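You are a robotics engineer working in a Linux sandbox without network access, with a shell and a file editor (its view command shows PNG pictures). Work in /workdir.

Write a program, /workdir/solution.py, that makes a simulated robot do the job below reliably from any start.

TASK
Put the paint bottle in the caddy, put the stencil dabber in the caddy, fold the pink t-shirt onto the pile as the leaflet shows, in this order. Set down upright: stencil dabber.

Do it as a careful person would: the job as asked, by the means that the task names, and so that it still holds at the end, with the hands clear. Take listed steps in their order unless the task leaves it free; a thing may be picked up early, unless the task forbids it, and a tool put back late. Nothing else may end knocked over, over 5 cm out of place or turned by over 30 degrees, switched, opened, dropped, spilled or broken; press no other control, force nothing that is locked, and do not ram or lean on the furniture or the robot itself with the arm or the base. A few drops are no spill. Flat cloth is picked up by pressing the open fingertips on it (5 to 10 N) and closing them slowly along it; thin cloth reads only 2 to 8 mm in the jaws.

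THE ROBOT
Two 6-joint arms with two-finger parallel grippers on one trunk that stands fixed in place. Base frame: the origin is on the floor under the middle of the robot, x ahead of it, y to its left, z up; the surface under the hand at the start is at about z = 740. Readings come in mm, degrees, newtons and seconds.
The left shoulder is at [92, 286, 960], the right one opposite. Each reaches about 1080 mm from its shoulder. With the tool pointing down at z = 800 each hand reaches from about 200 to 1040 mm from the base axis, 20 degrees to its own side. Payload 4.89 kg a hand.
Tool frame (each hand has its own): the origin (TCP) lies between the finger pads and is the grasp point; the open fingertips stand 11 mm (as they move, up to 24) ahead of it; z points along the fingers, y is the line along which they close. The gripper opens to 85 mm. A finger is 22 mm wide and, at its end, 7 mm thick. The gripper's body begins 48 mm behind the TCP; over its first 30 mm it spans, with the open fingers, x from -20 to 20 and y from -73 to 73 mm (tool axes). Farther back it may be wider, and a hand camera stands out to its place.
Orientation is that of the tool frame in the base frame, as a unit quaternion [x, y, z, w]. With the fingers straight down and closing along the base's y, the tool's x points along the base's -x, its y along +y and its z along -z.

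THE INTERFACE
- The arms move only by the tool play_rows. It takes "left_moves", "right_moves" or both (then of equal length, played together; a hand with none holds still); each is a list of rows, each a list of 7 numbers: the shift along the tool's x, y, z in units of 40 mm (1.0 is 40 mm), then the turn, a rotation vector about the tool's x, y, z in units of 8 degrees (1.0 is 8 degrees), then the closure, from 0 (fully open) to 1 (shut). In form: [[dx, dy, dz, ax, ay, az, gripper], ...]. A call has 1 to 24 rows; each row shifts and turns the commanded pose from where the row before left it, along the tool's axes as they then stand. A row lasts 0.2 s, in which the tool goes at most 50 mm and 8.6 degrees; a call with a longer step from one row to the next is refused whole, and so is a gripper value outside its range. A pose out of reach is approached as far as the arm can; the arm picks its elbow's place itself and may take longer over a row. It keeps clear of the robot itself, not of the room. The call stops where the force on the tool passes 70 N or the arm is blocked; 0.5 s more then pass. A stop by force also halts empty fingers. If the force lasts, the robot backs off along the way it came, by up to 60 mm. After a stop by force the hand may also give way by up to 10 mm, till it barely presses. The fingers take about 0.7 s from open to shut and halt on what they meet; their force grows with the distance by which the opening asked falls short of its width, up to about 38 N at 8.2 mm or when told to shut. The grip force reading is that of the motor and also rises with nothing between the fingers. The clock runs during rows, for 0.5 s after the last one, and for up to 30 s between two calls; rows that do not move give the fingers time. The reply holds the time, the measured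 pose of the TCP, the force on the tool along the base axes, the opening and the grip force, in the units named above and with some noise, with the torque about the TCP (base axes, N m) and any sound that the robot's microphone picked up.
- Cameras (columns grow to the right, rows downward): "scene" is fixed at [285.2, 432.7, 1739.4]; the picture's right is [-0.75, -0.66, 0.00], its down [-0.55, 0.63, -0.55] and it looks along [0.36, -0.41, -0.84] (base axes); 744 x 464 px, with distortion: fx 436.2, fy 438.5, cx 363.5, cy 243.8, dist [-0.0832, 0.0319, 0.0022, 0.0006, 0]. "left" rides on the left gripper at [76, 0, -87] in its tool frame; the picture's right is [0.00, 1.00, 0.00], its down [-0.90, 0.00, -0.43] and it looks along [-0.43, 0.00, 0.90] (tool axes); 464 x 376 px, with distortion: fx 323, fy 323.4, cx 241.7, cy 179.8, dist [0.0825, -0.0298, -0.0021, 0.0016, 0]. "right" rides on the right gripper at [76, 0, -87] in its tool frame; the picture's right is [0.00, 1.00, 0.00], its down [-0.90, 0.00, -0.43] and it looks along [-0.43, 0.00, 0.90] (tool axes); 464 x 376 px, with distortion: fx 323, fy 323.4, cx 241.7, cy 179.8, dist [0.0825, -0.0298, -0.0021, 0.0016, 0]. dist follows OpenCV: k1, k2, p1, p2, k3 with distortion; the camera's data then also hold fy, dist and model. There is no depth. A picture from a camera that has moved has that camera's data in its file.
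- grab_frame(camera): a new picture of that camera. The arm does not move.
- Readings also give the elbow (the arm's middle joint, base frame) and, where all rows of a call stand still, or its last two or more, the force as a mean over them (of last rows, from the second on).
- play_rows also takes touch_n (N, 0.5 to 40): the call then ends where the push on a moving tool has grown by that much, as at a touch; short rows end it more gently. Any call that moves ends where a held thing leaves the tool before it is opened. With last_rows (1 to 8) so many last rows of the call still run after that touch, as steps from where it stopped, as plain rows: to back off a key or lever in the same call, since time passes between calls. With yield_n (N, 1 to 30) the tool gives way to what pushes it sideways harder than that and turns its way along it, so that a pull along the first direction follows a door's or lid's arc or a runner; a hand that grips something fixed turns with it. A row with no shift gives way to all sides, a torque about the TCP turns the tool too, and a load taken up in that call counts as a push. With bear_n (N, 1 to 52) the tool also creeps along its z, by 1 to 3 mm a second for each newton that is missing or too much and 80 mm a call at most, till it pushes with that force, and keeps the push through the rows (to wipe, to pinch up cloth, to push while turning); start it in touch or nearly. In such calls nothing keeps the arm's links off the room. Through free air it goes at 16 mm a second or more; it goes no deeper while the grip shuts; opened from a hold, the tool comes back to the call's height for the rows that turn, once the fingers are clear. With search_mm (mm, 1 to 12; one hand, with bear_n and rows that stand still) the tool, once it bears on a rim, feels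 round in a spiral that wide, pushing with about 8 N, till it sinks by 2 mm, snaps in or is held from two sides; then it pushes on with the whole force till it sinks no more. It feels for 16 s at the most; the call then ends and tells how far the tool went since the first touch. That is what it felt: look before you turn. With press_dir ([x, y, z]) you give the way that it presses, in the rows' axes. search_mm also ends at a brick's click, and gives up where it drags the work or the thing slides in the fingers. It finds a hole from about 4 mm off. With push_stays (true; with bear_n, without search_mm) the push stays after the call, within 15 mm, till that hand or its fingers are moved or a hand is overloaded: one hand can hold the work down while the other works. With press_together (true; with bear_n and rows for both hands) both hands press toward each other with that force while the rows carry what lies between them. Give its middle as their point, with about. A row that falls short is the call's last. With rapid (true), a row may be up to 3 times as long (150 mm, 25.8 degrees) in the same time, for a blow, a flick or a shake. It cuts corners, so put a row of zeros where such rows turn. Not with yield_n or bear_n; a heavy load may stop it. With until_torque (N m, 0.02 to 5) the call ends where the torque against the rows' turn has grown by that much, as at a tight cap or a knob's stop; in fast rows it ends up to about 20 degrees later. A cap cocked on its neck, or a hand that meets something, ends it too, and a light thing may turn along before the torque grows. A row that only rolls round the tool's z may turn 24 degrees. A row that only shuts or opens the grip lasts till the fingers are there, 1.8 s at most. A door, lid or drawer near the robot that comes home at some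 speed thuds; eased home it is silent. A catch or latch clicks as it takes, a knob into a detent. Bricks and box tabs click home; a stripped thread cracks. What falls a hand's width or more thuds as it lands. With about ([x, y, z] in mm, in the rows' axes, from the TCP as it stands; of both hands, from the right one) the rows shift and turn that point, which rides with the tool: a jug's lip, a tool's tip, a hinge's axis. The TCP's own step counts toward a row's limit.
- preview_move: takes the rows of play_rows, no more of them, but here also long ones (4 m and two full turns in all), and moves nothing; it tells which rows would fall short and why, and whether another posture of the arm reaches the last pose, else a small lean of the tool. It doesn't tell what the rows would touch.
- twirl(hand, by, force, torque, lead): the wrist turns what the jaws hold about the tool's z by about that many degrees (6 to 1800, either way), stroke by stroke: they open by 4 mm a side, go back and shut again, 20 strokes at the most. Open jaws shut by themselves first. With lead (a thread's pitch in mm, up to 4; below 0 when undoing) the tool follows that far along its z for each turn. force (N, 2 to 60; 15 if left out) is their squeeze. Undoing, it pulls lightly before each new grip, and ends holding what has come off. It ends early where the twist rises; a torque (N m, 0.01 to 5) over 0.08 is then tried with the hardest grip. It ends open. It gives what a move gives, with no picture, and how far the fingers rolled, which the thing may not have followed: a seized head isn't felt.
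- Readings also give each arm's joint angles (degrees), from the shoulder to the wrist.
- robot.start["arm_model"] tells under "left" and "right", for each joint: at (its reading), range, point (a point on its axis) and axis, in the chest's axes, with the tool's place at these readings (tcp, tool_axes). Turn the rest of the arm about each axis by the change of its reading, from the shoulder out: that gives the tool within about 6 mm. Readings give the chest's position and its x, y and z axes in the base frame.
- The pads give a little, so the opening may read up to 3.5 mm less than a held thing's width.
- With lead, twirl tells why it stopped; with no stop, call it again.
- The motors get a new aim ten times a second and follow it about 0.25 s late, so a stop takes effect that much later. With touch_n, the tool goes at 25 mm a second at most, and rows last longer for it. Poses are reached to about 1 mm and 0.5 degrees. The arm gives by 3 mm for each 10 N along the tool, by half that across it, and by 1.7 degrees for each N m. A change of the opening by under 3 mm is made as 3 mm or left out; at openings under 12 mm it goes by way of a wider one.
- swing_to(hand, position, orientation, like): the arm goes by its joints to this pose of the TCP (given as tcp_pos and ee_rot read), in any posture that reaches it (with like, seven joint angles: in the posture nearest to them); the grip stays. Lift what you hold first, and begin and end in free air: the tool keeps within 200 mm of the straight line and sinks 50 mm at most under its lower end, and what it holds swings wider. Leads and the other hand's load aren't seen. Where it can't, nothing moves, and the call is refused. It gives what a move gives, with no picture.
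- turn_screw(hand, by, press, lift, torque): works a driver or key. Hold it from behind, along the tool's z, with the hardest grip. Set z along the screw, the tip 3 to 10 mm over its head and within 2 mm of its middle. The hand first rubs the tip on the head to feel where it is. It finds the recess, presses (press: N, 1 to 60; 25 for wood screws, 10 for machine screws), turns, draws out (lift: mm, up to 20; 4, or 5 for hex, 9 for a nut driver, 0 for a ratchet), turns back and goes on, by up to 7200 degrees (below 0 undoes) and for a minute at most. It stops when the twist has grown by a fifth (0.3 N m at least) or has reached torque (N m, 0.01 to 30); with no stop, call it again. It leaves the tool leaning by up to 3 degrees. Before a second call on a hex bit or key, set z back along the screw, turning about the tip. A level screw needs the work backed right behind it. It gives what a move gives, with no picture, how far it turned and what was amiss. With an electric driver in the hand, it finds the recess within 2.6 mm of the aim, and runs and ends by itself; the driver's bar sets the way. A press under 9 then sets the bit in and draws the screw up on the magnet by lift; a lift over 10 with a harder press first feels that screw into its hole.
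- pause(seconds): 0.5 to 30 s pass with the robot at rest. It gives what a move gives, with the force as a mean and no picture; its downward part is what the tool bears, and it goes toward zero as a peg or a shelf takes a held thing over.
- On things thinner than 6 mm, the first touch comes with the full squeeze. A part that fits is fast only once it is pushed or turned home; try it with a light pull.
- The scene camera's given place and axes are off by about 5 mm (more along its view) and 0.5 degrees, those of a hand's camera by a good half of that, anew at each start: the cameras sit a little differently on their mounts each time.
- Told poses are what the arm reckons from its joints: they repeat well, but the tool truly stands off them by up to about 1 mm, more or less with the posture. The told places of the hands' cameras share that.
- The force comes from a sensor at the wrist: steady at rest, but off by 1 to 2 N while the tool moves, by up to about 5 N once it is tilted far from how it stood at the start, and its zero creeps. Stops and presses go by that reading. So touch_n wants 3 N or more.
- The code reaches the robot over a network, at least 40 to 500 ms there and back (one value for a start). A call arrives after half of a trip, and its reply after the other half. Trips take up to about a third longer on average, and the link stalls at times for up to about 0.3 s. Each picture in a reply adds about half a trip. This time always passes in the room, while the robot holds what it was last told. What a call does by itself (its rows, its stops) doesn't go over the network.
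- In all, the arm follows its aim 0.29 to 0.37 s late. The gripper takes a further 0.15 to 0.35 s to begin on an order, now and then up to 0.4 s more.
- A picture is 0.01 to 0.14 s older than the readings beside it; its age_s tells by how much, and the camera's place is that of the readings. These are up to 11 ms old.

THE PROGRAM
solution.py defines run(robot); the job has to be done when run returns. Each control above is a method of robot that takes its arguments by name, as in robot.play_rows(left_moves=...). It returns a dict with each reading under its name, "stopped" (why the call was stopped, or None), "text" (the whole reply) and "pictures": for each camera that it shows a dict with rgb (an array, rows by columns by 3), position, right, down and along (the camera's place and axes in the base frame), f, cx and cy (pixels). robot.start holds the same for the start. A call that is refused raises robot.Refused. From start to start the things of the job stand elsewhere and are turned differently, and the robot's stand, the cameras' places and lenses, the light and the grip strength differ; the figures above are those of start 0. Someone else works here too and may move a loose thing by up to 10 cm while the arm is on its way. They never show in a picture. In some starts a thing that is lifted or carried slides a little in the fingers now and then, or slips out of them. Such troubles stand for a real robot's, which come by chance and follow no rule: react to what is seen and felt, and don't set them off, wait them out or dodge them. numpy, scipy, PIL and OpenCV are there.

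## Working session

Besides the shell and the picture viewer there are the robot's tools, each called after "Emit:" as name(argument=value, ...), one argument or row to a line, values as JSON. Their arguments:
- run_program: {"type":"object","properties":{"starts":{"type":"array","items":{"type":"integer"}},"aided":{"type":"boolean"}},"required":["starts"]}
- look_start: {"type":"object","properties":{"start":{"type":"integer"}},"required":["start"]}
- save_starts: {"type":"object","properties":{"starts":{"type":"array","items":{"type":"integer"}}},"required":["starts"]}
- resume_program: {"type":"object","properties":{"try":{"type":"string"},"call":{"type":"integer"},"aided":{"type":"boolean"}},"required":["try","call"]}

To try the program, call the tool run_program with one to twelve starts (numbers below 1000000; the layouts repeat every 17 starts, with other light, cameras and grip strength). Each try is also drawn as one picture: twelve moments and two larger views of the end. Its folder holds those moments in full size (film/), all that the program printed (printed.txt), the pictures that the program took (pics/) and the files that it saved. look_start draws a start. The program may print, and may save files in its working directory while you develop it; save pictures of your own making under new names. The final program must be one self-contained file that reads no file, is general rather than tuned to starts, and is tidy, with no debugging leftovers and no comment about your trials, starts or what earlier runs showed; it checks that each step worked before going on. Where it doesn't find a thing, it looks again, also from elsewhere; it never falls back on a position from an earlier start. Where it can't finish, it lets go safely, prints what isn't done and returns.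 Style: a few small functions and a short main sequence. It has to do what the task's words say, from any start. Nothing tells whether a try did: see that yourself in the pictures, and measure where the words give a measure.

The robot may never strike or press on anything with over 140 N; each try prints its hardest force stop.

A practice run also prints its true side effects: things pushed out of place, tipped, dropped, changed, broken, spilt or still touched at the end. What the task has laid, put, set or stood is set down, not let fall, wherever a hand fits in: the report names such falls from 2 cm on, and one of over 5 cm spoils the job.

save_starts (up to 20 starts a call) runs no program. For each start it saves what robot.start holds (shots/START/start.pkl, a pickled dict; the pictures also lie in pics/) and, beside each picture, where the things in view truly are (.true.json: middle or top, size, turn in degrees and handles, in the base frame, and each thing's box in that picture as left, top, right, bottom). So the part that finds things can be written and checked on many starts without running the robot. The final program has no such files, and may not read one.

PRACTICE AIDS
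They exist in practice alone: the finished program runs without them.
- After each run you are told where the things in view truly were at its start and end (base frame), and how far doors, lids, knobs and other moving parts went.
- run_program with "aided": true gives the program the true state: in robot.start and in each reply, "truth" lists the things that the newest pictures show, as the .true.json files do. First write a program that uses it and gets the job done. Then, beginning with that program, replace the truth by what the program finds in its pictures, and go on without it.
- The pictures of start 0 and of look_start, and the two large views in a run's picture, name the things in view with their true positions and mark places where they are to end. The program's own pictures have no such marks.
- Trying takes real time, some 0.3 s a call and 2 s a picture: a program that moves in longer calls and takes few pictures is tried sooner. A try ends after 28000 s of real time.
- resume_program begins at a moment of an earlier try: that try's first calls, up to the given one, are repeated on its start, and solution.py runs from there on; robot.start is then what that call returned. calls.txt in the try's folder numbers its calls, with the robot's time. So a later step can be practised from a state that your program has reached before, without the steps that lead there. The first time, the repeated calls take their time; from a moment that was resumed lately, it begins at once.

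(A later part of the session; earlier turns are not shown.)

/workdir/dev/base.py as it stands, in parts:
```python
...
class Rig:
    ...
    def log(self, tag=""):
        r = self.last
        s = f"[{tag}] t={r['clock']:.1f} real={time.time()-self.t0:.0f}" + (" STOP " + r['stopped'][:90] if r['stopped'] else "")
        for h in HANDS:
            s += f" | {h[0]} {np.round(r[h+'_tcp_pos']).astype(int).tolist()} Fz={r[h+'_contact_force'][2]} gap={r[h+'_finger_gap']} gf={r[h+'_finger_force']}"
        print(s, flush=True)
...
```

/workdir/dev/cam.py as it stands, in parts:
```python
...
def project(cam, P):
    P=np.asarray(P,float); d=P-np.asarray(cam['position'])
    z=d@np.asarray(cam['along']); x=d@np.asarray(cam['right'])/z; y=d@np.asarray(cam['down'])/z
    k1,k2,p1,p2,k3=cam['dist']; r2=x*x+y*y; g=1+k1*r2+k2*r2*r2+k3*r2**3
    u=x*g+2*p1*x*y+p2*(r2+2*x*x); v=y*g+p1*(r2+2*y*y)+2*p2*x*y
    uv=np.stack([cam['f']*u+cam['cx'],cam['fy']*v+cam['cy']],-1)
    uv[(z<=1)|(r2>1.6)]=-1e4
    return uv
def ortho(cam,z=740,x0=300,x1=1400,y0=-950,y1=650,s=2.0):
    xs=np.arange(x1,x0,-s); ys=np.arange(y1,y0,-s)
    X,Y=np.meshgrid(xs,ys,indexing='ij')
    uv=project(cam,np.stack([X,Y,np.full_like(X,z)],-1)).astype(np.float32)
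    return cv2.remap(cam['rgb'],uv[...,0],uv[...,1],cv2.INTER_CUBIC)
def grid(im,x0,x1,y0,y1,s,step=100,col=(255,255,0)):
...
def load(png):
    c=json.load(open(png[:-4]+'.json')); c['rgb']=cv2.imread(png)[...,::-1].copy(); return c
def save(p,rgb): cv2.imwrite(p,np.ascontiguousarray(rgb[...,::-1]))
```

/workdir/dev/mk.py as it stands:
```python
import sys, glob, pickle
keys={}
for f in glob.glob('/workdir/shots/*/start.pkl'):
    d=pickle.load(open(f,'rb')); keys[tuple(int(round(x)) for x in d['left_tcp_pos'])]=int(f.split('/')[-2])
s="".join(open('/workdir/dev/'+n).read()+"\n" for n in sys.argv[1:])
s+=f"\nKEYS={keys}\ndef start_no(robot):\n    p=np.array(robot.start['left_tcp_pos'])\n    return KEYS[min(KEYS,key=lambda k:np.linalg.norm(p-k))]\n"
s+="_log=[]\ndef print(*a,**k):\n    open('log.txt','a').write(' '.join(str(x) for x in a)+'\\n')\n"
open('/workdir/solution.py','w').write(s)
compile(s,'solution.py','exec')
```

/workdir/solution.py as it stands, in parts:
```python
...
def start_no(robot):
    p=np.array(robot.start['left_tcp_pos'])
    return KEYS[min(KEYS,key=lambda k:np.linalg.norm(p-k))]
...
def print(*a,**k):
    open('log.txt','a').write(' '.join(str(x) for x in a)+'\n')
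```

Emit:
run_program(
  starts=[18,35,52,69,86,103,120,137,154,171,188,205],
  aided=true,
)

```text
start 18: the program ran to its end; ended at 26 s after 16 calls; force stops 0; side effects: none; picture: runs/005_start18/film.png
truly, at the start (base frame, mm): paint bottle middle [559.0, 314.0, 782.0], turned -149.0 degrees; caddy top [760.0, 255.0, 744.0], turned -87.0 degrees; stencil dabber middle [444.0, 212.0, 768.0], turned 11.0 degrees; pink t-shirt middle [654.0, -85.0, 742.0], its own corners (two of the hem, then the upper outer ends) [[418.0, -245.0, 742.0], [427.0, 88.0, 742.0], [776.0, 164.0, 743.0], [762.0, -341.0, 743.0]], the middle of its top edge [857.0, -91.0, 742.0], 100% lying open; caddy middle [760.0, 255.0, 757.0], turned -87.0 degrees; folded green t-shirt middle [578.0, -447.0, 771.0], turned -70.0 degrees
truly, at the end (base frame, mm): paint bottle middle [559.0, 314.0, 782.0], turned -149.0 degrees; caddy top [760.0, 255.0, 744.0], turned -87.0 degrees; stencil dabber middle [444.0, 212.0, 768.0], turned 11.0 degrees; pink t-shirt middle [653.0, -86.0, 742.0], its own corners (two of the hem, then the upper outer ends) [[419.0, -241.0, 742.0], [426.0, 77.0, 742.0], [774.0, 147.0, 747.0], [758.0, -329.0, 744.0]], the middle of its top edge [854.0, -91.0, 742.0], 100% lying open; caddy middle [760.0, 255.0, 757.0], turned -87.0 degrees

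start 35: the program ran to its end; ended at 33 s after 16 calls; force stops 0; side effects: none; picture: runs/005_start35/film.png
truly, at the start (base frame, mm): paint bottle middle [559.0, 314.0, 782.0], turned -149.0 degrees; caddy top [760.0, 255.0, 744.0], turned -87.0 degrees; stencil dabber middle [444.0, 212.0, 768.0], turned 11.0 degrees; pink t-shirt middle [654.0, -85.0, 742.0], its own corners (two of the hem, then the upper outer ends) [[418.0, -245.0, 742.0], [427.0, 88.0, 742.0], [776.0, 164.0, 743.0], [762.0, -341.0, 743.0]], the middle of its top edge [857.0, -91.0, 742.0], 100% lying open; caddy middle [760.0, 255.0, 757.0], turned -87.0 degrees; folded green t-shirt middle [578.0, -447.0, 771.0], turned -70.0 degrees
truly, at the end (base frame, mm): caddy top [760.0, 255.0, 744.0], turned -87.0 degrees; stencil dabber middle [444.0, 212.0, 768.0], turned 11.0 degrees; pink t-shirt middle [651.0, -89.0, 742.0], its own corners (two of the hem, then the upper outer ends) [[417.0, -244.0, 743.0], [428.0, 72.0, 748.0], [766.0, 156.0, 746.0], [755.0, -337.0, 750.0]], the middle of its top edge [853.0, -93.0, 742.0], 100% lying open; caddy middle [760.0, 255.0, 757.0], turned -87.0 degrees

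start 52: the program ran to its end; ended at 36 s after 16 calls; force stops 0; side effects: none; picture: runs/005_start52/film.png
truly, at the start (base frame, mm): paint bottle middle [559.0, 314.0, 782.0], turned -149.0 degrees; caddy top [760.0, 255.0, 744.0], turned -87.0 degrees; stencil dabber middle [444.0, 212.0, 768.0], turned 11.0 degrees; pink t-shirt middle [654.0, -85.0, 742.0], its own corners (two of the hem, then the upper outer ends) [[418.0, -245.0, 742.0], [427.0, 88.0, 742.0], [776.0, 164.0, 743.0], [762.0, -341.0, 743.0]], the middle of its top edge [857.0, -91.0, 742.0], 100% lying open; caddy middle [760.0, 255.0, 757.0], turned -87.0 degrees; folded green t-shirt middle [578.0, -447.0, 771.0], turned -70.0 degrees; folded green t-shirt middle [581.0, -453.0, 750.0], turned -73.0 degrees
truly, at the end (base frame, mm): caddy top [760.0, 255.0, 744.0], turned -87.0 degrees; stencil dabber middle [444.0, 212.0, 768.0], turned 11.0 degrees; pink t-shirt middle [653.0, -87.0, 743.0], its own corners (two of the hem, then the upper outer ends) [[420.0, -243.0, 742.0], [427.0, 67.0, 742.0], [774.0, 138.0, 741.0], [762.0, -318.0, 743.0]], the middle of its top edge [855.0, -90.0, 742.0], 100% lying open; caddy middle [760.0, 255.0, 757.0], turned -87.0 degrees; leaflet middle [1053.0, -221.0, 873.0], turned -99.0 degrees

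start 69: the program ran to its end; ended at 22 s after 16 calls; force stops 0; side effects: none; picture: runs/005_start69/film.png
truly, at the start (base frame, mm): paint bottle middle [559.0, 314.0, 782.0], turned -149.0 degrees; caddy top [760.0, 255.0, 744.0], turned -87.0 degrees; stencil dabber middle [444.0, 212.0, 768.0], turned 11.0 degrees; pink t-shirt middle [654.0, -85.0, 742.0], its own corners (two of the hem, then the upper outer ends) [[418.0, -245.0, 742.0], [427.0, 88.0, 742.0], [776.0, 164.0, 743.0], [762.0, -341.0, 743.0]], the middle of its top edge [857.0, -91.0, 742.0], 100% lying open; caddy middle [760.0, 255.0, 757.0], turned -87.0 degrees; folded green t-shirt middle [578.0, -447.0, 771.0], turned -70.0 degrees; folded green t-shirt middle [581.0, -453.0, 750.0], turned -73.0 degrees
truly, at the end (base frame, mm): caddy top [760.0, 255.0, 744.0], turned -87.0 degrees; stencil dabber middle [444.0, 212.0, 768.0], turned 11.0 degrees; pink t-shirt middle [652.0, -87.0, 742.0], its own corners (two of the hem, then the upper outer ends) [[417.0, -245.0, 743.0], [428.0, 75.0, 750.0], [771.0, 153.0, 747.0], [760.0, -334.0, 745.0]], the middle of its top edge [855.0, -91.0, 742.0], 100% lying open; caddy middle [760.0, 255.0, 757.0], turned -87.0 degrees

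start 86: the program ran to its end; ended at 22 s after 16 calls; force stops 0; side effects: none; picture: runs/005_start86/film.png
truly, at the start (base frame, mm): paint bottle middle [559.0, 314.0, 782.0], turned -149.0 degrees; caddy top [760.0, 255.0, 744.0], turned -87.0 degrees; stencil dabber middle [444.0, 212.0, 768.0], turned 11.0 degrees; pink t-shirt middle [654.0, -85.0, 742.0], its own corners (two of the hem, then the upper outer ends) [[418.0, -245.0, 742.0], [427.0, 88.0, 742.0], [776.0, 164.0, 743.0], [762.0, -341.0, 743.0]], the middle of its top edge [857.0, -91.0, 742.0], 100% lying open; caddy middle [760.0, 255.0, 757.0], turned -87.0 degrees; folded green t-shirt middle [578.0, -447.0, 771.0], turned -70.0 degrees
truly, at the end (base frame, mm): paint bottle middle [559.0, 314.0, 782.0], turned -149.0 degrees; caddy top [760.0, 255.0, 744.0], turned -87.0 degrees; stencil dabber middle [444.0, 212.0, 768.0], turned 11.0 degrees; pink t-shirt middle [653.0, -87.0, 742.0], its own corners (two of the hem, then the upper outer ends) [[419.0, -241.0, 742.0], [428.0, 80.0, 742.0], [776.0, 147.0, 749.0], [756.0, -331.0, 748.0]], the middle of its top edge [854.0, -93.0, 742.0], 100% lying open; caddy middle [760.0, 255.0, 757.0], turned -87.0 degrees

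start 103: the program ran to its end; ended at 26 s after 16 calls; force stops 0; side effects: none; picture: runs/005_start103/film.png
truly, at the start (base frame, mm): paint bottle middle [559.0, 314.0, 782.0], turned -149.0 degrees; caddy top [760.0, 255.0, 744.0], turned -87.0 degrees; stencil dabber middle [444.0, 212.0, 768.0], turned 11.0 degrees; pink t-shirt middle [654.0, -85.0, 742.0], its own corners (two of the hem, then the upper outer ends) [[418.0, -245.0, 742.0], [427.0, 88.0, 742.0], [776.0, 164.0, 743.0], [762.0, -341.0, 743.0]], the middle of its top edge [857.0, -91.0, 742.0], 100% lying open; caddy middle [760.0, 255.0, 757.0], turned -87.0 degrees
truly, at the end (base frame, mm): paint bottle middle [559.0, 314.0, 782.0], turned -149.0 degrees; caddy top [760.0, 255.0, 744.0], turned -87.0 degrees; stencil dabber middle [444.0, 212.0, 768.0], turned 11.0 degrees; pink t-shirt middle [651.0, -87.0, 742.0], its own corners (two of the hem, then the upper outer ends) [[415.0, -244.0, 742.0], [433.0, 75.0, 750.0], [773.0, 151.0, 749.0], [754.0, -335.0, 747.0]], the middle of its top edge [852.0, -94.0, 742.0], 100% lying open; caddy middle [760.0, 255.0, 757.0], turned -87.0 degrees

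start 120: the program ran to its end; ended at 23 s after 16 calls; force stops 0; side effects: none; picture: runs/005_start120/film.png
truly, at the start (base frame, mm): paint bottle middle [559.0, 314.0, 782.0], turned -149.0 degrees; caddy top [760.0, 255.0, 744.0], turned -87.0 degrees; stencil dabber middle [444.0, 212.0, 768.0], turned 11.0 degrees; pink t-shirt middle [654.0, -85.0, 742.0], its own corners (two of the hem, then the upper outer ends) [[418.0, -245.0, 742.0], [427.0, 88.0, 742.0], [776.0, 164.0, 743.0], [762.0, -341.0, 743.0]], the middle of its top edge [857.0, -91.0, 742.0], 100% lying open; caddy middle [760.0, 255.0, 757.0], turned -87.0 degrees
truly, at the end (base frame, mm): paint bottle middle [559.0, 314.0, 782.0], turned -149.0 degrees; caddy top [760.0, 255.0, 744.0], turned -87.0 degrees; pink t-shirt middle [647.0, -89.0, 742.0], its own corners (two of the hem, then the upper outer ends) [[414.0, -242.0, 748.0], [425.0, 77.0, 748.0], [768.0, 154.0, 742.0], [753.0, -339.0, 744.0]], the middle of its top edge [849.0, -96.0, 742.0], 100% lying open; caddy middle [760.0, 255.0, 757.0], turned -87.0 degrees

start 137: the program ran to its end; ended at 26 s after 16 calls; force stops 0; side effects: none; picture: runs/005_start137/film.png
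truly, at the start (base frame, mm): paint bottle middle [559.0, 314.0, 782.0], turned -149.0 degrees; caddy top [759.0, 255.0, 744.0], turned -87.0 degrees; stencil dabber middle [444.0, 212.0, 768.0], turned 11.0 degrees; pink t-shirt middle [654.0, -85.0, 742.0], its own corners (two of the hem, then the upper outer ends) [[418.0, -245.0, 742.0], [427.0, 88.0, 742.0], [776.0, 164.0, 743.0], [762.0, -341.0, 743.0]], the middle of its top edge [857.0, -91.0, 742.0], 100% lying open; caddy middle [759.0, 255.0, 757.0], turned -87.0 degrees
truly, at the end (base frame, mm): caddy top [759.0, 255.0, 744.0], turned -87.0 degrees; pink t-shirt middle [646.0, -89.0, 742.0], its own corners (two of the hem, then the upper outer ends) [[411.0, -241.0, 746.0], [426.0, 67.0, 751.0], [770.0, 147.0, 742.0], [753.0, -335.0, 745.0]], the middle of its top edge [849.0, -93.0, 742.0], 100% lying open; caddy middle [759.0, 255.0, 757.0], turned -87.0 degrees

start 154: the program ran to its end; ended at 23 s after 16 calls; force stops 0; side effects: none; picture: runs/005_start154/film.png
truly, at the start (base frame, mm): paint bottle middle [559.0, 314.0, 782.0], turned -149.0 degrees; caddy top [760.0, 255.0, 744.0], turned -87.0 degrees; stencil dabber middle [444.0, 212.0, 768.0], turned 11.0 degrees; pink t-shirt middle [654.0, -85.0, 742.0], its own corners (two of the hem, then the upper outer ends) [[418.0, -245.0, 742.0], [427.0, 88.0, 742.0], [776.0, 164.0, 743.0], [762.0, -341.0, 743.0]], the middle of its top edge [857.0, -91.0, 742.0], 100% lying open; caddy middle [760.0, 255.0, 757.0], turned -87.0 degrees
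truly, at the end (base frame, mm): paint bottle middle [559.0, 314.0, 782.0], turned -149.0 degrees; caddy top [760.0, 255.0, 744.0], turned -87.0 degrees; stencil dabber middle [444.0, 212.0, 768.0], turned 11.0 degrees; pink t-shirt middle [649.0, -86.0, 742.0], its own corners (two of the hem, then the upper outer ends) [[415.0, -238.0, 744.0], [423.0, 74.0, 753.0], [770.0, 156.0, 744.0], [756.0, -337.0, 746.0]], the middle of its top edge [851.0, -92.0, 742.0], 100% lying open; caddy middle [760.0, 255.0, 757.0], turned -87.0 degrees; marker pen middle [1100.0, 440.0, 749.0], turned -95.0 degrees

start 171: the program ran to its end; ended at 22 s after 16 calls; force stops 0; side effects: none; picture: runs/005_start171/film.png
truly, at the start (base frame, mm): paint bottle middle [559.0, 314.0, 782.0], turned -149.0 degrees; caddy top [760.0, 255.0, 744.0], turned -87.0 degrees; stencil dabber middle [444.0, 212.0, 768.0], turned 11.0 degrees; pink t-shirt middle [654.0, -85.0, 742.0], its own corners (two of the hem, then the upper outer ends) [[418.0, -245.0, 742.0], [427.0, 88.0, 742.0], [776.0, 164.0, 743.0], [762.0, -341.0, 743.0]], the middle of its top edge [857.0, -91.0, 742.0], 100% lying open; caddy middle [760.0, 255.0, 757.0], turned -87.0 degrees; folded green t-shirt middle [578.0, -447.0, 771.0], turned -70.0 degrees
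truly, at the end (base frame, mm): paint bottle middle [559.0, 314.0, 782.0], turned -149.0 degrees; caddy top [760.0, 255.0, 744.0], turned -87.0 degrees; stencil dabber middle [444.0, 212.0, 768.0], turned 11.0 degrees; pink t-shirt middle [649.0, -88.0, 742.0], its own corners (two of the hem, then the upper outer ends) [[414.0, -242.0, 742.0], [421.0, 71.0, 750.0], [766.0, 157.0, 748.0], [757.0, -336.0, 748.0]], the middle of its top edge [851.0, -91.0, 742.0], 100% lying open; caddy middle [760.0, 255.0, 757.0], turned -87.0 degrees

start 188: the program ran to its end; ended at 25 s after 16 calls; force stops 0; side effects: none; picture: runs/005_start188/film.png
truly, at the start (base frame, mm): paint bottle middle [559.0, 314.0, 782.0], turned -149.0 degrees; caddy top [759.0, 255.0, 744.0], turned -87.0 degrees; stencil dabber middle [444.0, 212.0, 768.0], turned 11.0 degrees; pink t-shirt middle [654.0, -85.0, 742.0], its own corners (two of the hem, then the upper outer ends) [[418.0, -245.0, 742.0], [427.0, 88.0, 742.0], [776.0, 164.0, 743.0], [762.0, -341.0, 743.0]], the middle of its top edge [857.0, -91.0, 742.0], 100% lying open; caddy middle [759.0, 255.0, 757.0], turned -87.0 degrees; folded green t-shirt middle [579.0, -447.0, 771.0], turned -70.0 degrees; folded green t-shirt middle [581.0, -453.0, 750.0], turned -73.0 degrees
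truly, at the end (base frame, mm): paint bottle middle [559.0, 314.0, 782.0], turned -149.0 degrees; caddy top [759.0, 255.0, 744.0], turned -87.0 degrees; stencil dabber middle [444.0, 212.0, 768.0], turned 11.0 degrees; pink t-shirt middle [650.0, -85.0, 742.0], its own corners (two of the hem, then the upper outer ends) [[419.0, -243.0, 742.0], [426.0, 66.0, 750.0], [766.0, 152.0, 744.0], [763.0, -326.0, 745.0]], the middle of its top edge [852.0, -84.0, 742.0], 100% lying open; caddy middle [759.0, 255.0, 757.0], turned -87.0 degrees

start 205: the program ran to its end; ended at 26 s after 16 calls; force stops 0; side effects: none; picture: runs/005_start205/film.png
truly, at the start (base frame, mm): paint bottle middle [559.0, 314.0, 782.0], turned -149.0 degrees; caddy top [760.0, 255.0, 744.0], turned -87.0 degrees; stencil dabber middle [444.0, 212.0, 768.0], turned 11.0 degrees; pink t-shirt middle [654.0, -85.0, 742.0], its own corners (two of the hem, then the upper outer ends) [[418.0, -245.0, 742.0], [427.0, 88.0, 742.0], [776.0, 164.0, 743.0], [762.0, -341.0, 743.0]], the middle of its top edge [857.0, -91.0, 742.0], 100% lying open; caddy middle [760.0, 255.0, 757.0], turned -87.0 degrees
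truly, at the end (base frame, mm): paint bottle middle [559.0, 314.0, 782.0], turned -149.0 degrees; caddy top [760.0, 255.0, 744.0], turned -87.0 degrees; stencil dabber middle [444.0, 212.0, 768.0], turned 11.0 degrees; pink t-shirt middle [651.0, -83.0, 742.0], its own corners (two of the hem, then the upper outer ends) [[416.0, -234.0, 742.0], [433.0, 73.0, 749.0], [774.0, 156.0, 741.0], [755.0, -332.0, 744.0]], the middle of its top edge [852.0, -90.0, 742.0], 100% lying open; caddy middle [760.0, 255.0, 757.0], turned -87.0 degrees; marker pen middle [1100.0, 440.0, 749.0], turned -95.0 degrees
```

```bash
cd /workdir/runs; for s in 18 35 52 69 86 103 120 137 154 171 188 205; do d=$(ls -d *_start$s | tail -1); echo -n "$s "; f=$(find $d -name log.txt); head -1 $f; grep -E "^\[(press|pinch|lift)" $f | sed -E 's/\[[-0-9]+, [-0-9]+, ([0-9]+)\]/\1/g' | awk '{printf "%s %s %s L:%s %s R:%s %s; ", substr($1,2,2),$2,$3,$7,$8,$13,$14} NR%3==0{print ""}'; done
```

```text
18 (30, -9, 0, 3.5)
pr t=5.0 real=14 L:Fz=6.7 gap=30.4 R:Fz=7.3 gap=30.1; pi t=10.7 real=78 L:Fz=8.4 gap=4.0 R:Fz=8.4 gap=3.2; li t=11.8 real=88 L:Fz=0.0 gap=4.0 R:Fz=0.6 gap=3.2; 
pr t=19.6 real=121 L:Fz=8.1 gap=28.8 R:Fz=4.5 gap=39.7; pi t=21.5 real=140 L:Fz=7.9 gap=3.5 R:Fz=5.8 gap=3.2; li t=22.6 real=149 L:Fz=-0.3 gap=3.5 R:Fz=0.1 gap=3.2; 
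35 (22, -9, 0, 3.5)
pr t=6.0 real=13 L:Fz=9.2 gap=21.6 R:Fz=8.7 gap=22.1; pi t=7.7 real=38 L:Fz=11.1 gap=1.6 R:Fz=8.4 gap=1.6; li t=9.2 real=61 L:Fz=0.1 gap=1.3 R:Fz=0.2 gap=1.6; 
pr t=20.3 real=106 L:Fz=9.0 gap=21.6 R:Fz=5.9 gap=20.3; pi t=26.4 real=152 L:Fz=9.7 gap=4.4 R:Fz=7.5 gap=2.9; li t=28.5 real=166 L:Fz=-0.1 gap=1.6 R:Fz=-0.3 gap=1.3; 
52 (40, -9, 0, 3.5)
pr t=5.8 real=14 L:Fz=3.4 gap=40.8 R:Fz=3.8 gap=40.8; pi t=11.7 real=74 L:Fz=6.1 gap=4.4 R:Fz=7.9 gap=3.6; li t=13.2 real=87 L:Fz=-0.2 gap=4.4 R:Fz=-0.5 gap=3.6; 
pr t=23.9 real=144 L:Fz=6.2 gap=40.8 R:Fz=4.0 gap=39.3; pi t=29.9 real=182 L:Fz=9.1 gap=4.7 R:Fz=6.9 gap=4.4; li t=31.3 real=196 L:Fz=-0.3 gap=4.4 R:Fz=-0.6 gap=3.9; 
69 (30, 3, 0, 3.5)
pr t=5.5 real=11 L:Fz=5.4 gap=30.4 R:Fz=6.7 gap=30.4; pi t=7.3 real=31 L:Fz=6.9 gap=3.2 R:Fz=7.2 gap=2.0; li t=8.4 real=46 L:Fz=-0.6 gap=3.2 R:Fz=-0.3 gap=2.0; 
pr t=16.5 real=80 L:Fz=8.5 gap=31.6 R:Fz=5.7 gap=30.0; pi t=18.3 real=92 L:Fz=9.6 gap=3.2 R:Fz=5.9 gap=1.6; li t=19.4 real=103 L:Fz=0.0 gap=3.2 R:Fz=-0.6 gap=1.6; 
86 (40, 3, 0, 3.5)
pr t=5.2 real=10 L:Fz=5.1 gap=40.0 R:Fz=3.8 gap=40.7; pi t=6.8 real=31 L:Fz=8.3 gap=2.9 R:Fz=7.6 gap=2.9; li t=8.1 real=48 L:Fz=-0.4 gap=2.9 R:Fz=-0.5 gap=2.9; 
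pr t=16.0 real=86 L:Fz=4.9 gap=40.0 R:Fz=3.3 gap=40.0; pi t=17.7 real=97 L:Fz=10.8 gap=3.3 R:Fz=6.6 gap=2.9; li t=18.9 real=106 L:Fz=-1.1 gap=2.9 R:Fz=-0.3 gap=2.9; 
103 (30, 3, 5, 3.5)
pr t=6.0 real=7 L:Fz=4.6 gap=29.9 R:Fz=7.3 gap=29.9; pi t=7.8 real=23 L:Fz=6.1 gap=4.1 R:Fz=8.6 gap=2.3; li t=10.1 real=61 L:Fz=-0.1 gap=4.1 R:Fz=-0.5 gap=2.3; 
pr t=19.8 real=119 L:Fz=5.5 gap=28.4 R:Fz=5.0 gap=28.7; pi t=21.4 real=137 L:Fz=7.4 gap=2.9 R:Fz=6.2 gap=2.0; li t=22.6 real=149 L:Fz=-0.6 gap=2.9 R:Fz=-0.8 gap=2.0; 
120 (24, 3, 6, 3.5)
pr t=5.6 real=7 L:Fz=6.8 gap=24.0 R:Fz=8.3 gap=23.5; pi t=7.2 real=22 L:Fz=7.8 gap=2.0 R:Fz=7.2 gap=1.5; li t=8.5 real=36 L:Fz=0.1 gap=2.0 R:Fz=-0.4 gap=1.5; 
pr t=16.5 real=90 L:Fz=5.8 gap=22.9 R:Fz=4.2 gap=22.9; pi t=18.5 real=109 L:Fz=6.8 gap=1.5 R:Fz=5.3 gap=0.0; li t=19.6 real=122 L:row 2 R:thing left; 
137 (40, 12, 4, 3.5)
pr t=6.5 real=12 L:Fz=3.1 gap=40.5 R:Fz=4.6 gap=39.6; pi t=8.3 real=33 L:Fz=6.0 gap=3.7 R:Fz=7.7 gap=2.1; li t=9.9 real=55 L:Fz=-0.2 gap=3.7 R:Fz=-0.8 gap=2.1; 
pr t=19.1 real=92 L:Fz=3.8 gap=38.9 R:Fz=5.3 gap=40.5; pi t=20.8 real=103 L:Fz=8.1 gap=2.3 R:Fz=7.4 gap=2.1; li t=22.2 real=115 L:Fz=0.2 gap=2.3 R:Fz=-0.2 gap=2.1; 
154 (30, 8, 6, 3.5)
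pr t=6.1 real=10 L:Fz=7.6 gap=30.0 R:Fz=6.9 gap=30.0; pi t=7.7 real=24 L:Fz=8.0 gap=1.1 R:Fz=7.0 gap=1.5; li t=9.2 real=36 L:Fz=-0.1 gap=1.1 R:Fz=-0.1 gap=1.5; 
pr t=16.9 real=82 L:Fz=9.6 gap=30.4 R:Fz=5.9 gap=30.4; pi t=18.5 real=100 L:Fz=9.1 gap=2.5 R:Fz=6.5 gap=1.5; li t=19.6 real=128 L:Fz=0.1 gap=2.5 R:Fz=-0.1 gap=1.5; 
171 (30, 3, 12, 3.5)
pr t=5.3 real=6 L:Fz=3.9 gap=30.2 R:Fz=5.1 gap=30.2; pi t=6.9 real=17 L:Fz=4.0 gap=2.2 R:Fz=2.9 gap=1.4; li t=8.3 real=33 L:Fz=0.9 gap=2.2 R:Fz=-0.7 gap=1.4; 
pr t=16.1 real=76 L:Fz=6.9 gap=29.9 R:Fz=5.3 gap=29.5; pi t=17.9 real=95 L:Fz=4.7 gap=2.2 R:Fz=2.4 gap=1.1; li t=19.3 real=110 L:Fz=0.4 gap=2.2 R:Fz=0.0 gap=1.1; 
188 (30, 3, 0, 6)
pr t=5.6 real=14 L:Fz=9.5 gap=30.7 R:Fz=10.7 gap=30.7; pi t=7.1 real=29 L:Fz=11.1 gap=3.1 R:Fz=12.0 gap=1.9; li t=8.2 real=43 L:Fz=-0.5 gap=3.1 R:Fz=0.3 gap=1.9; 
pr t=15.7 real=95 L:Fz=12.1 gap=29.5 R:Fz=9.2 gap=30.5; pi t=21.4 real=153 L:Fz=12.1 gap=3.1 R:Fz=10.3 gap=1.9; li t=22.5 real=163 L:Fz=-0.9 gap=2.9 R:Fz=-0.4 gap=1.9; 
205 (40, 20, 3, 3.5)
pr t=5.6 real=8 L:Fz=4.8 gap=40.0 R:Fz=6.0 gap=40.4; pi t=7.3 real=25 L:Fz=9.0 gap=1.6 R:Fz=10.4 gap=2.0; li t=8.7 real=37 L:Fz=-0.1 gap=1.6 R:Fz=0.2 gap=1.6; 
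pr t=18.6 real=96 L:Fz=5.6 gap=40.0 R:Fz=1.9 gap=40.8; pi t=20.8 real=120 L:Fz=10.3 gap=1.6 R:Fz=5.8 gap=0.4; li t=22.1 real=134 L:Fz=-0.8 gap=1.6 R:Fz=-0.8 gap=0.4; 
```

```bash
cd /workdir/runs; python3 - <<'EOF'
import cv2,glob,numpy as np
rows=[]
for s in [18,35,69,86,103,120,137,154,171,205]:
    fs=sorted(f for f in glob.glob(f'005_start{s}/pics/*.png') if '000_' not in f)
    r=[]
    for k in [0,1,3,4]:
        im=cv2.imread(fs[k])[140:260,172:312]; im=cv2.resize(im,None,fx=1.5,fy=1.5,interpolation=cv2.INTER_CUBIC); r.append(im)
    r=np.hstack(r); cv2.putText(r,str(s),(3,14),0,0.5,(0,255,255),1); rows.append(r)
cv2.imwrite('/tmp/a.png',np.hstack([np.vstack(rows[:5]),np.vstack(rows[5:])]))
EOF
```

```text
(no output)
```

View /tmp/a.png

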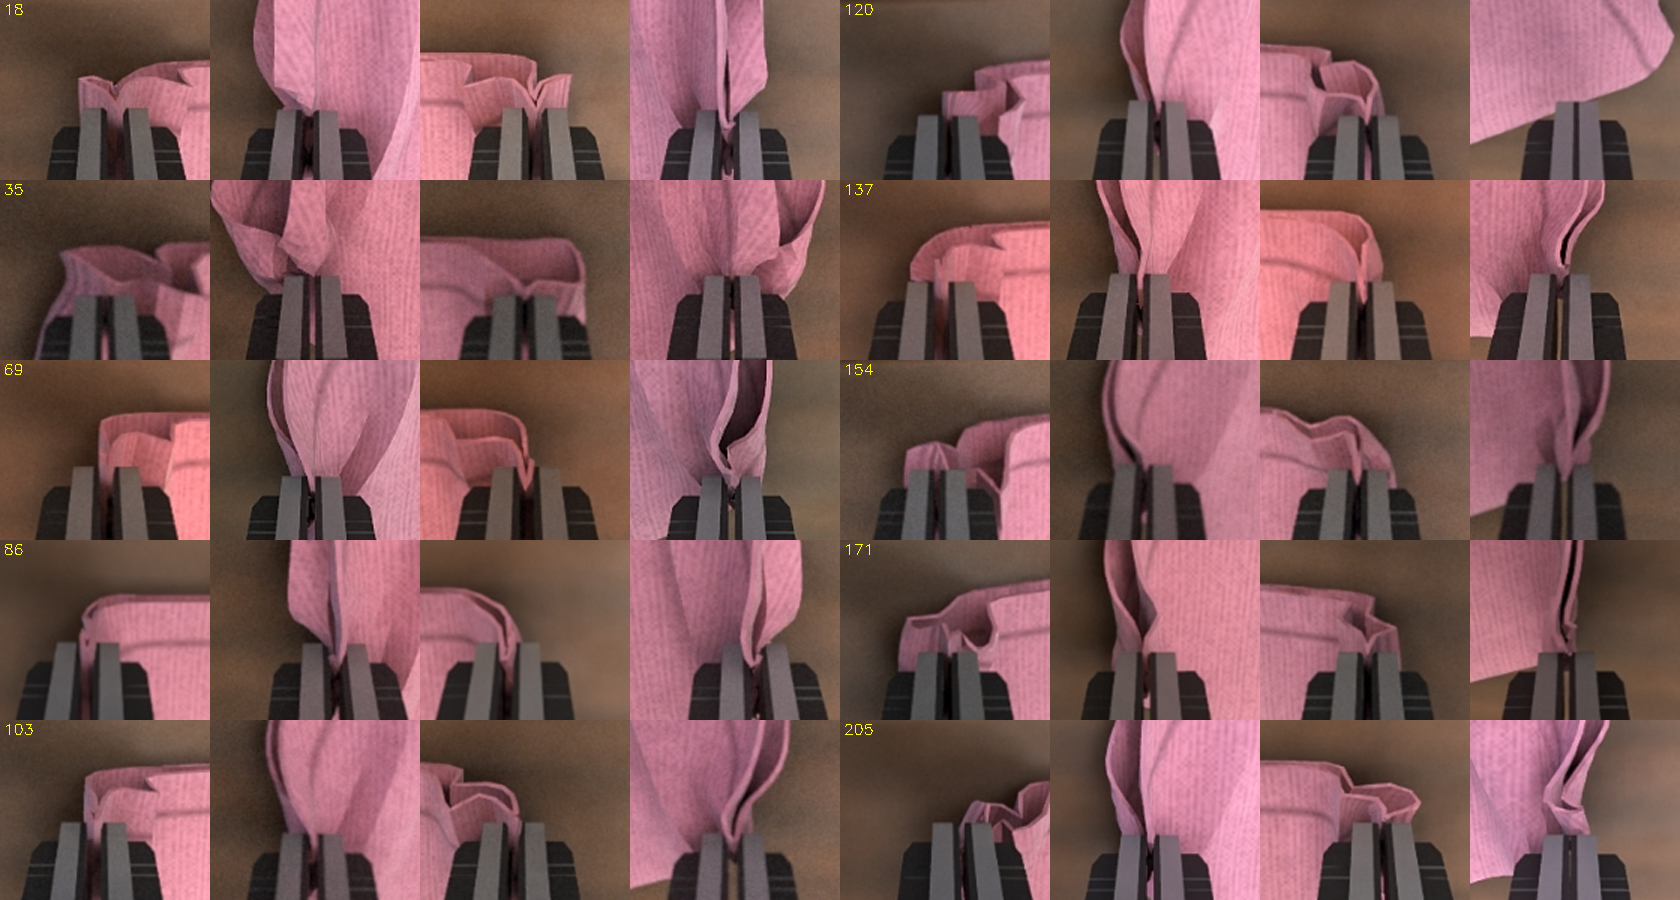

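```bash
cd /workdir
python3 - <<'EOF'
import sys; sys.path.insert(0,'dev')
from cam import *
import glob,json
def col(c,P):
    uv=project(c,P)
    h,w=c['rgb'].shape[:2]
    if not(5<uv[0]<w-5 and 5<uv[1]<h*0.6): return None
    u,v=int(uv[0]),int(uv[1]); m=np.median(c['rgb'][v-2:v+3,u-2:u+3].reshape(-1,3),0)+1
    return m
res={}
H=np.zeros((200,200))
for s in sorted(int(p.split('/')[1]) for p in glob.glob('shots/*')):
    for cam in ['left','right']:
        c=load(f'shots/{s}/pics/000_{cam}.png')
        T={t['name']:t for t in json.load(open(f'shots/{s}/pics/000_{cam}.true.json'))['things']}
        for n,t in T.items():
            if 'centre' not in t: continue
            P=np.array(t['centre'])
            if n=='pink t-shirt': P=P+[-100,0,0]
            if n=='paint bottle': P=P+[0,0,40]
            if n=='stencil dabber': P=P+[0,0,26]
            m=col(c,P)
            if m is not None: res.setdefault(n,[]).append([np.log(m[0]/m[1]),np.log(m[2]/m[1]),m[1]])
        im=cv2.GaussianBlur(c['rgb'],(0,0),1.2)[:225].astype(float)+1
        a=np.log(im[...,0]/im[...,1]); b=np.log(im[...,2]/im[...,1])
        H+=np.histogram2d(b.ravel(),a.ravel(),200,[[-1,1],[-1,1]])[0]
        k=(a>0.15)&(b<-0.17)
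        if k.sum()>2000: res.setdefault('wood',[]).append([np.median(a[k]),np.median(b[k]),np.median(im[...,1][k])])
for n,r in res.items(): print(n,len(r),np.round(np.percentile(r,[0,10,50,90,100],axis=0).T,2).tolist())
im=cv2.applyColorMap((np.log1p(H)/np.log1p(H.max())*255).astype(np.uint8),cv2.COLORMAP_JET)
im=cv2.resize(im,None,fx=3,fy=3,interpolation=0)
for k in range(0,601,60): 
    cv2.line(im,(k,0),(k,8),(255,255,255)); cv2.putText(im,f'{k/300-1:.1f}',(k,20),0,0.35,(255,255,255)); cv2.putText(im,f'{k/300-1:.1f}',(0,k),0,0.35,(255,255,255))
ims=[cv2.resize(cv2.imread(f'shots/{s}/pics/000_left.png'),(247,200)) for s in [2,3,4,7,8,10,11,13,15,16,35,69]]
cv2.imwrite('/tmp/a.png',np.hstack([im,np.vstack([np.hstack(ims[i*4:i*4+4]) for i in range(3)])]))
EOF
```

```text
caddy 13 [[-0.48, -0.48, -0.38, -0.26, -0.21], [0.2, 0.26, 0.3, 0.33, 0.35], [124.0, 139.2, 155.0, 166.8, 186.0]]
stencil dabber 10 [[0.01, 0.09, 0.2, 0.25, 0.28], [-0.42, -0.4, -0.31, -0.25, -0.25], [168.0, 172.5, 192.0, 227.0, 254.0]]
wood 58 [[0.21, 0.24, 0.27, 0.31, 0.37], [-0.3, -0.26, -0.23, -0.2, -0.19], [68.0, 74.4, 102.0, 126.0, 153.0]]
pink t-shirt 29 [[0.34, 0.38, 0.42, 0.47, 0.52], [0.08, 0.1, 0.12, 0.16, 0.18], [115.0, 129.2, 140.0, 160.0, 182.0]]
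paint bottle 21 [[-0.03, -0.02, 0.0, 0.02, 0.04], [-0.07, -0.04, -0.0, 0.01, 0.02], [226.0, 227.0, 247.0, 256.0, 256.0]]
folded green t-shirt 1 [[-0.03, -0.03, -0.03, -0.03, -0.03], [-0.07, -0.07, -0.07, -0.07, -0.07], [213.0, 213.0, 213.0, 213.0, 213.0]]
```

View /tmp/a.png

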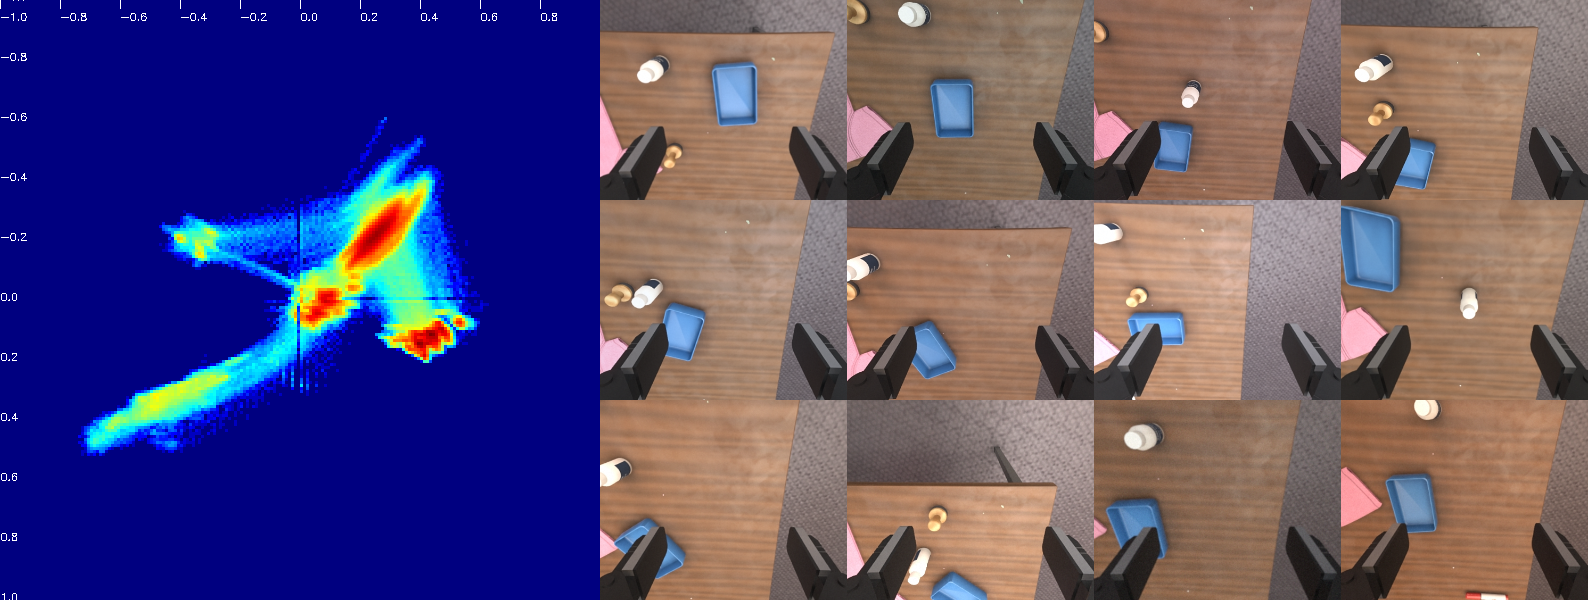

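```bash
cd /workdir; python3 - <<'EOF'
import sys; sys.path.insert(0,'dev')
from cam import *
ims=[]
for z in [700,790]:
  r=[]
  for i in [3,14,52,103,188]:
    c=load(f'shots/{i}/pics/000_scene.png')
    im=ortho(c,z=z,x0=-300,x1=600,y0=-700,y1=700,s=4)
    im=np.clip(im.astype(float)*1.7,0,255).astype(np.uint8)
    r.append(grid(im,-300,600,-700,700,4))
  ims.append(np.hstack(r))
a=np.vstack(ims); b=np.hstack([load(f'shots/{i}/pics/000_scene.png')['rgb'] for i in [103,188]])
save('/tmp/o.png',np.vstack([a,np.pad(b,((0,0),(0,a.shape[1]-b.shape[1]),(0,0)))]))
EOF
```

```text
(no output)
```

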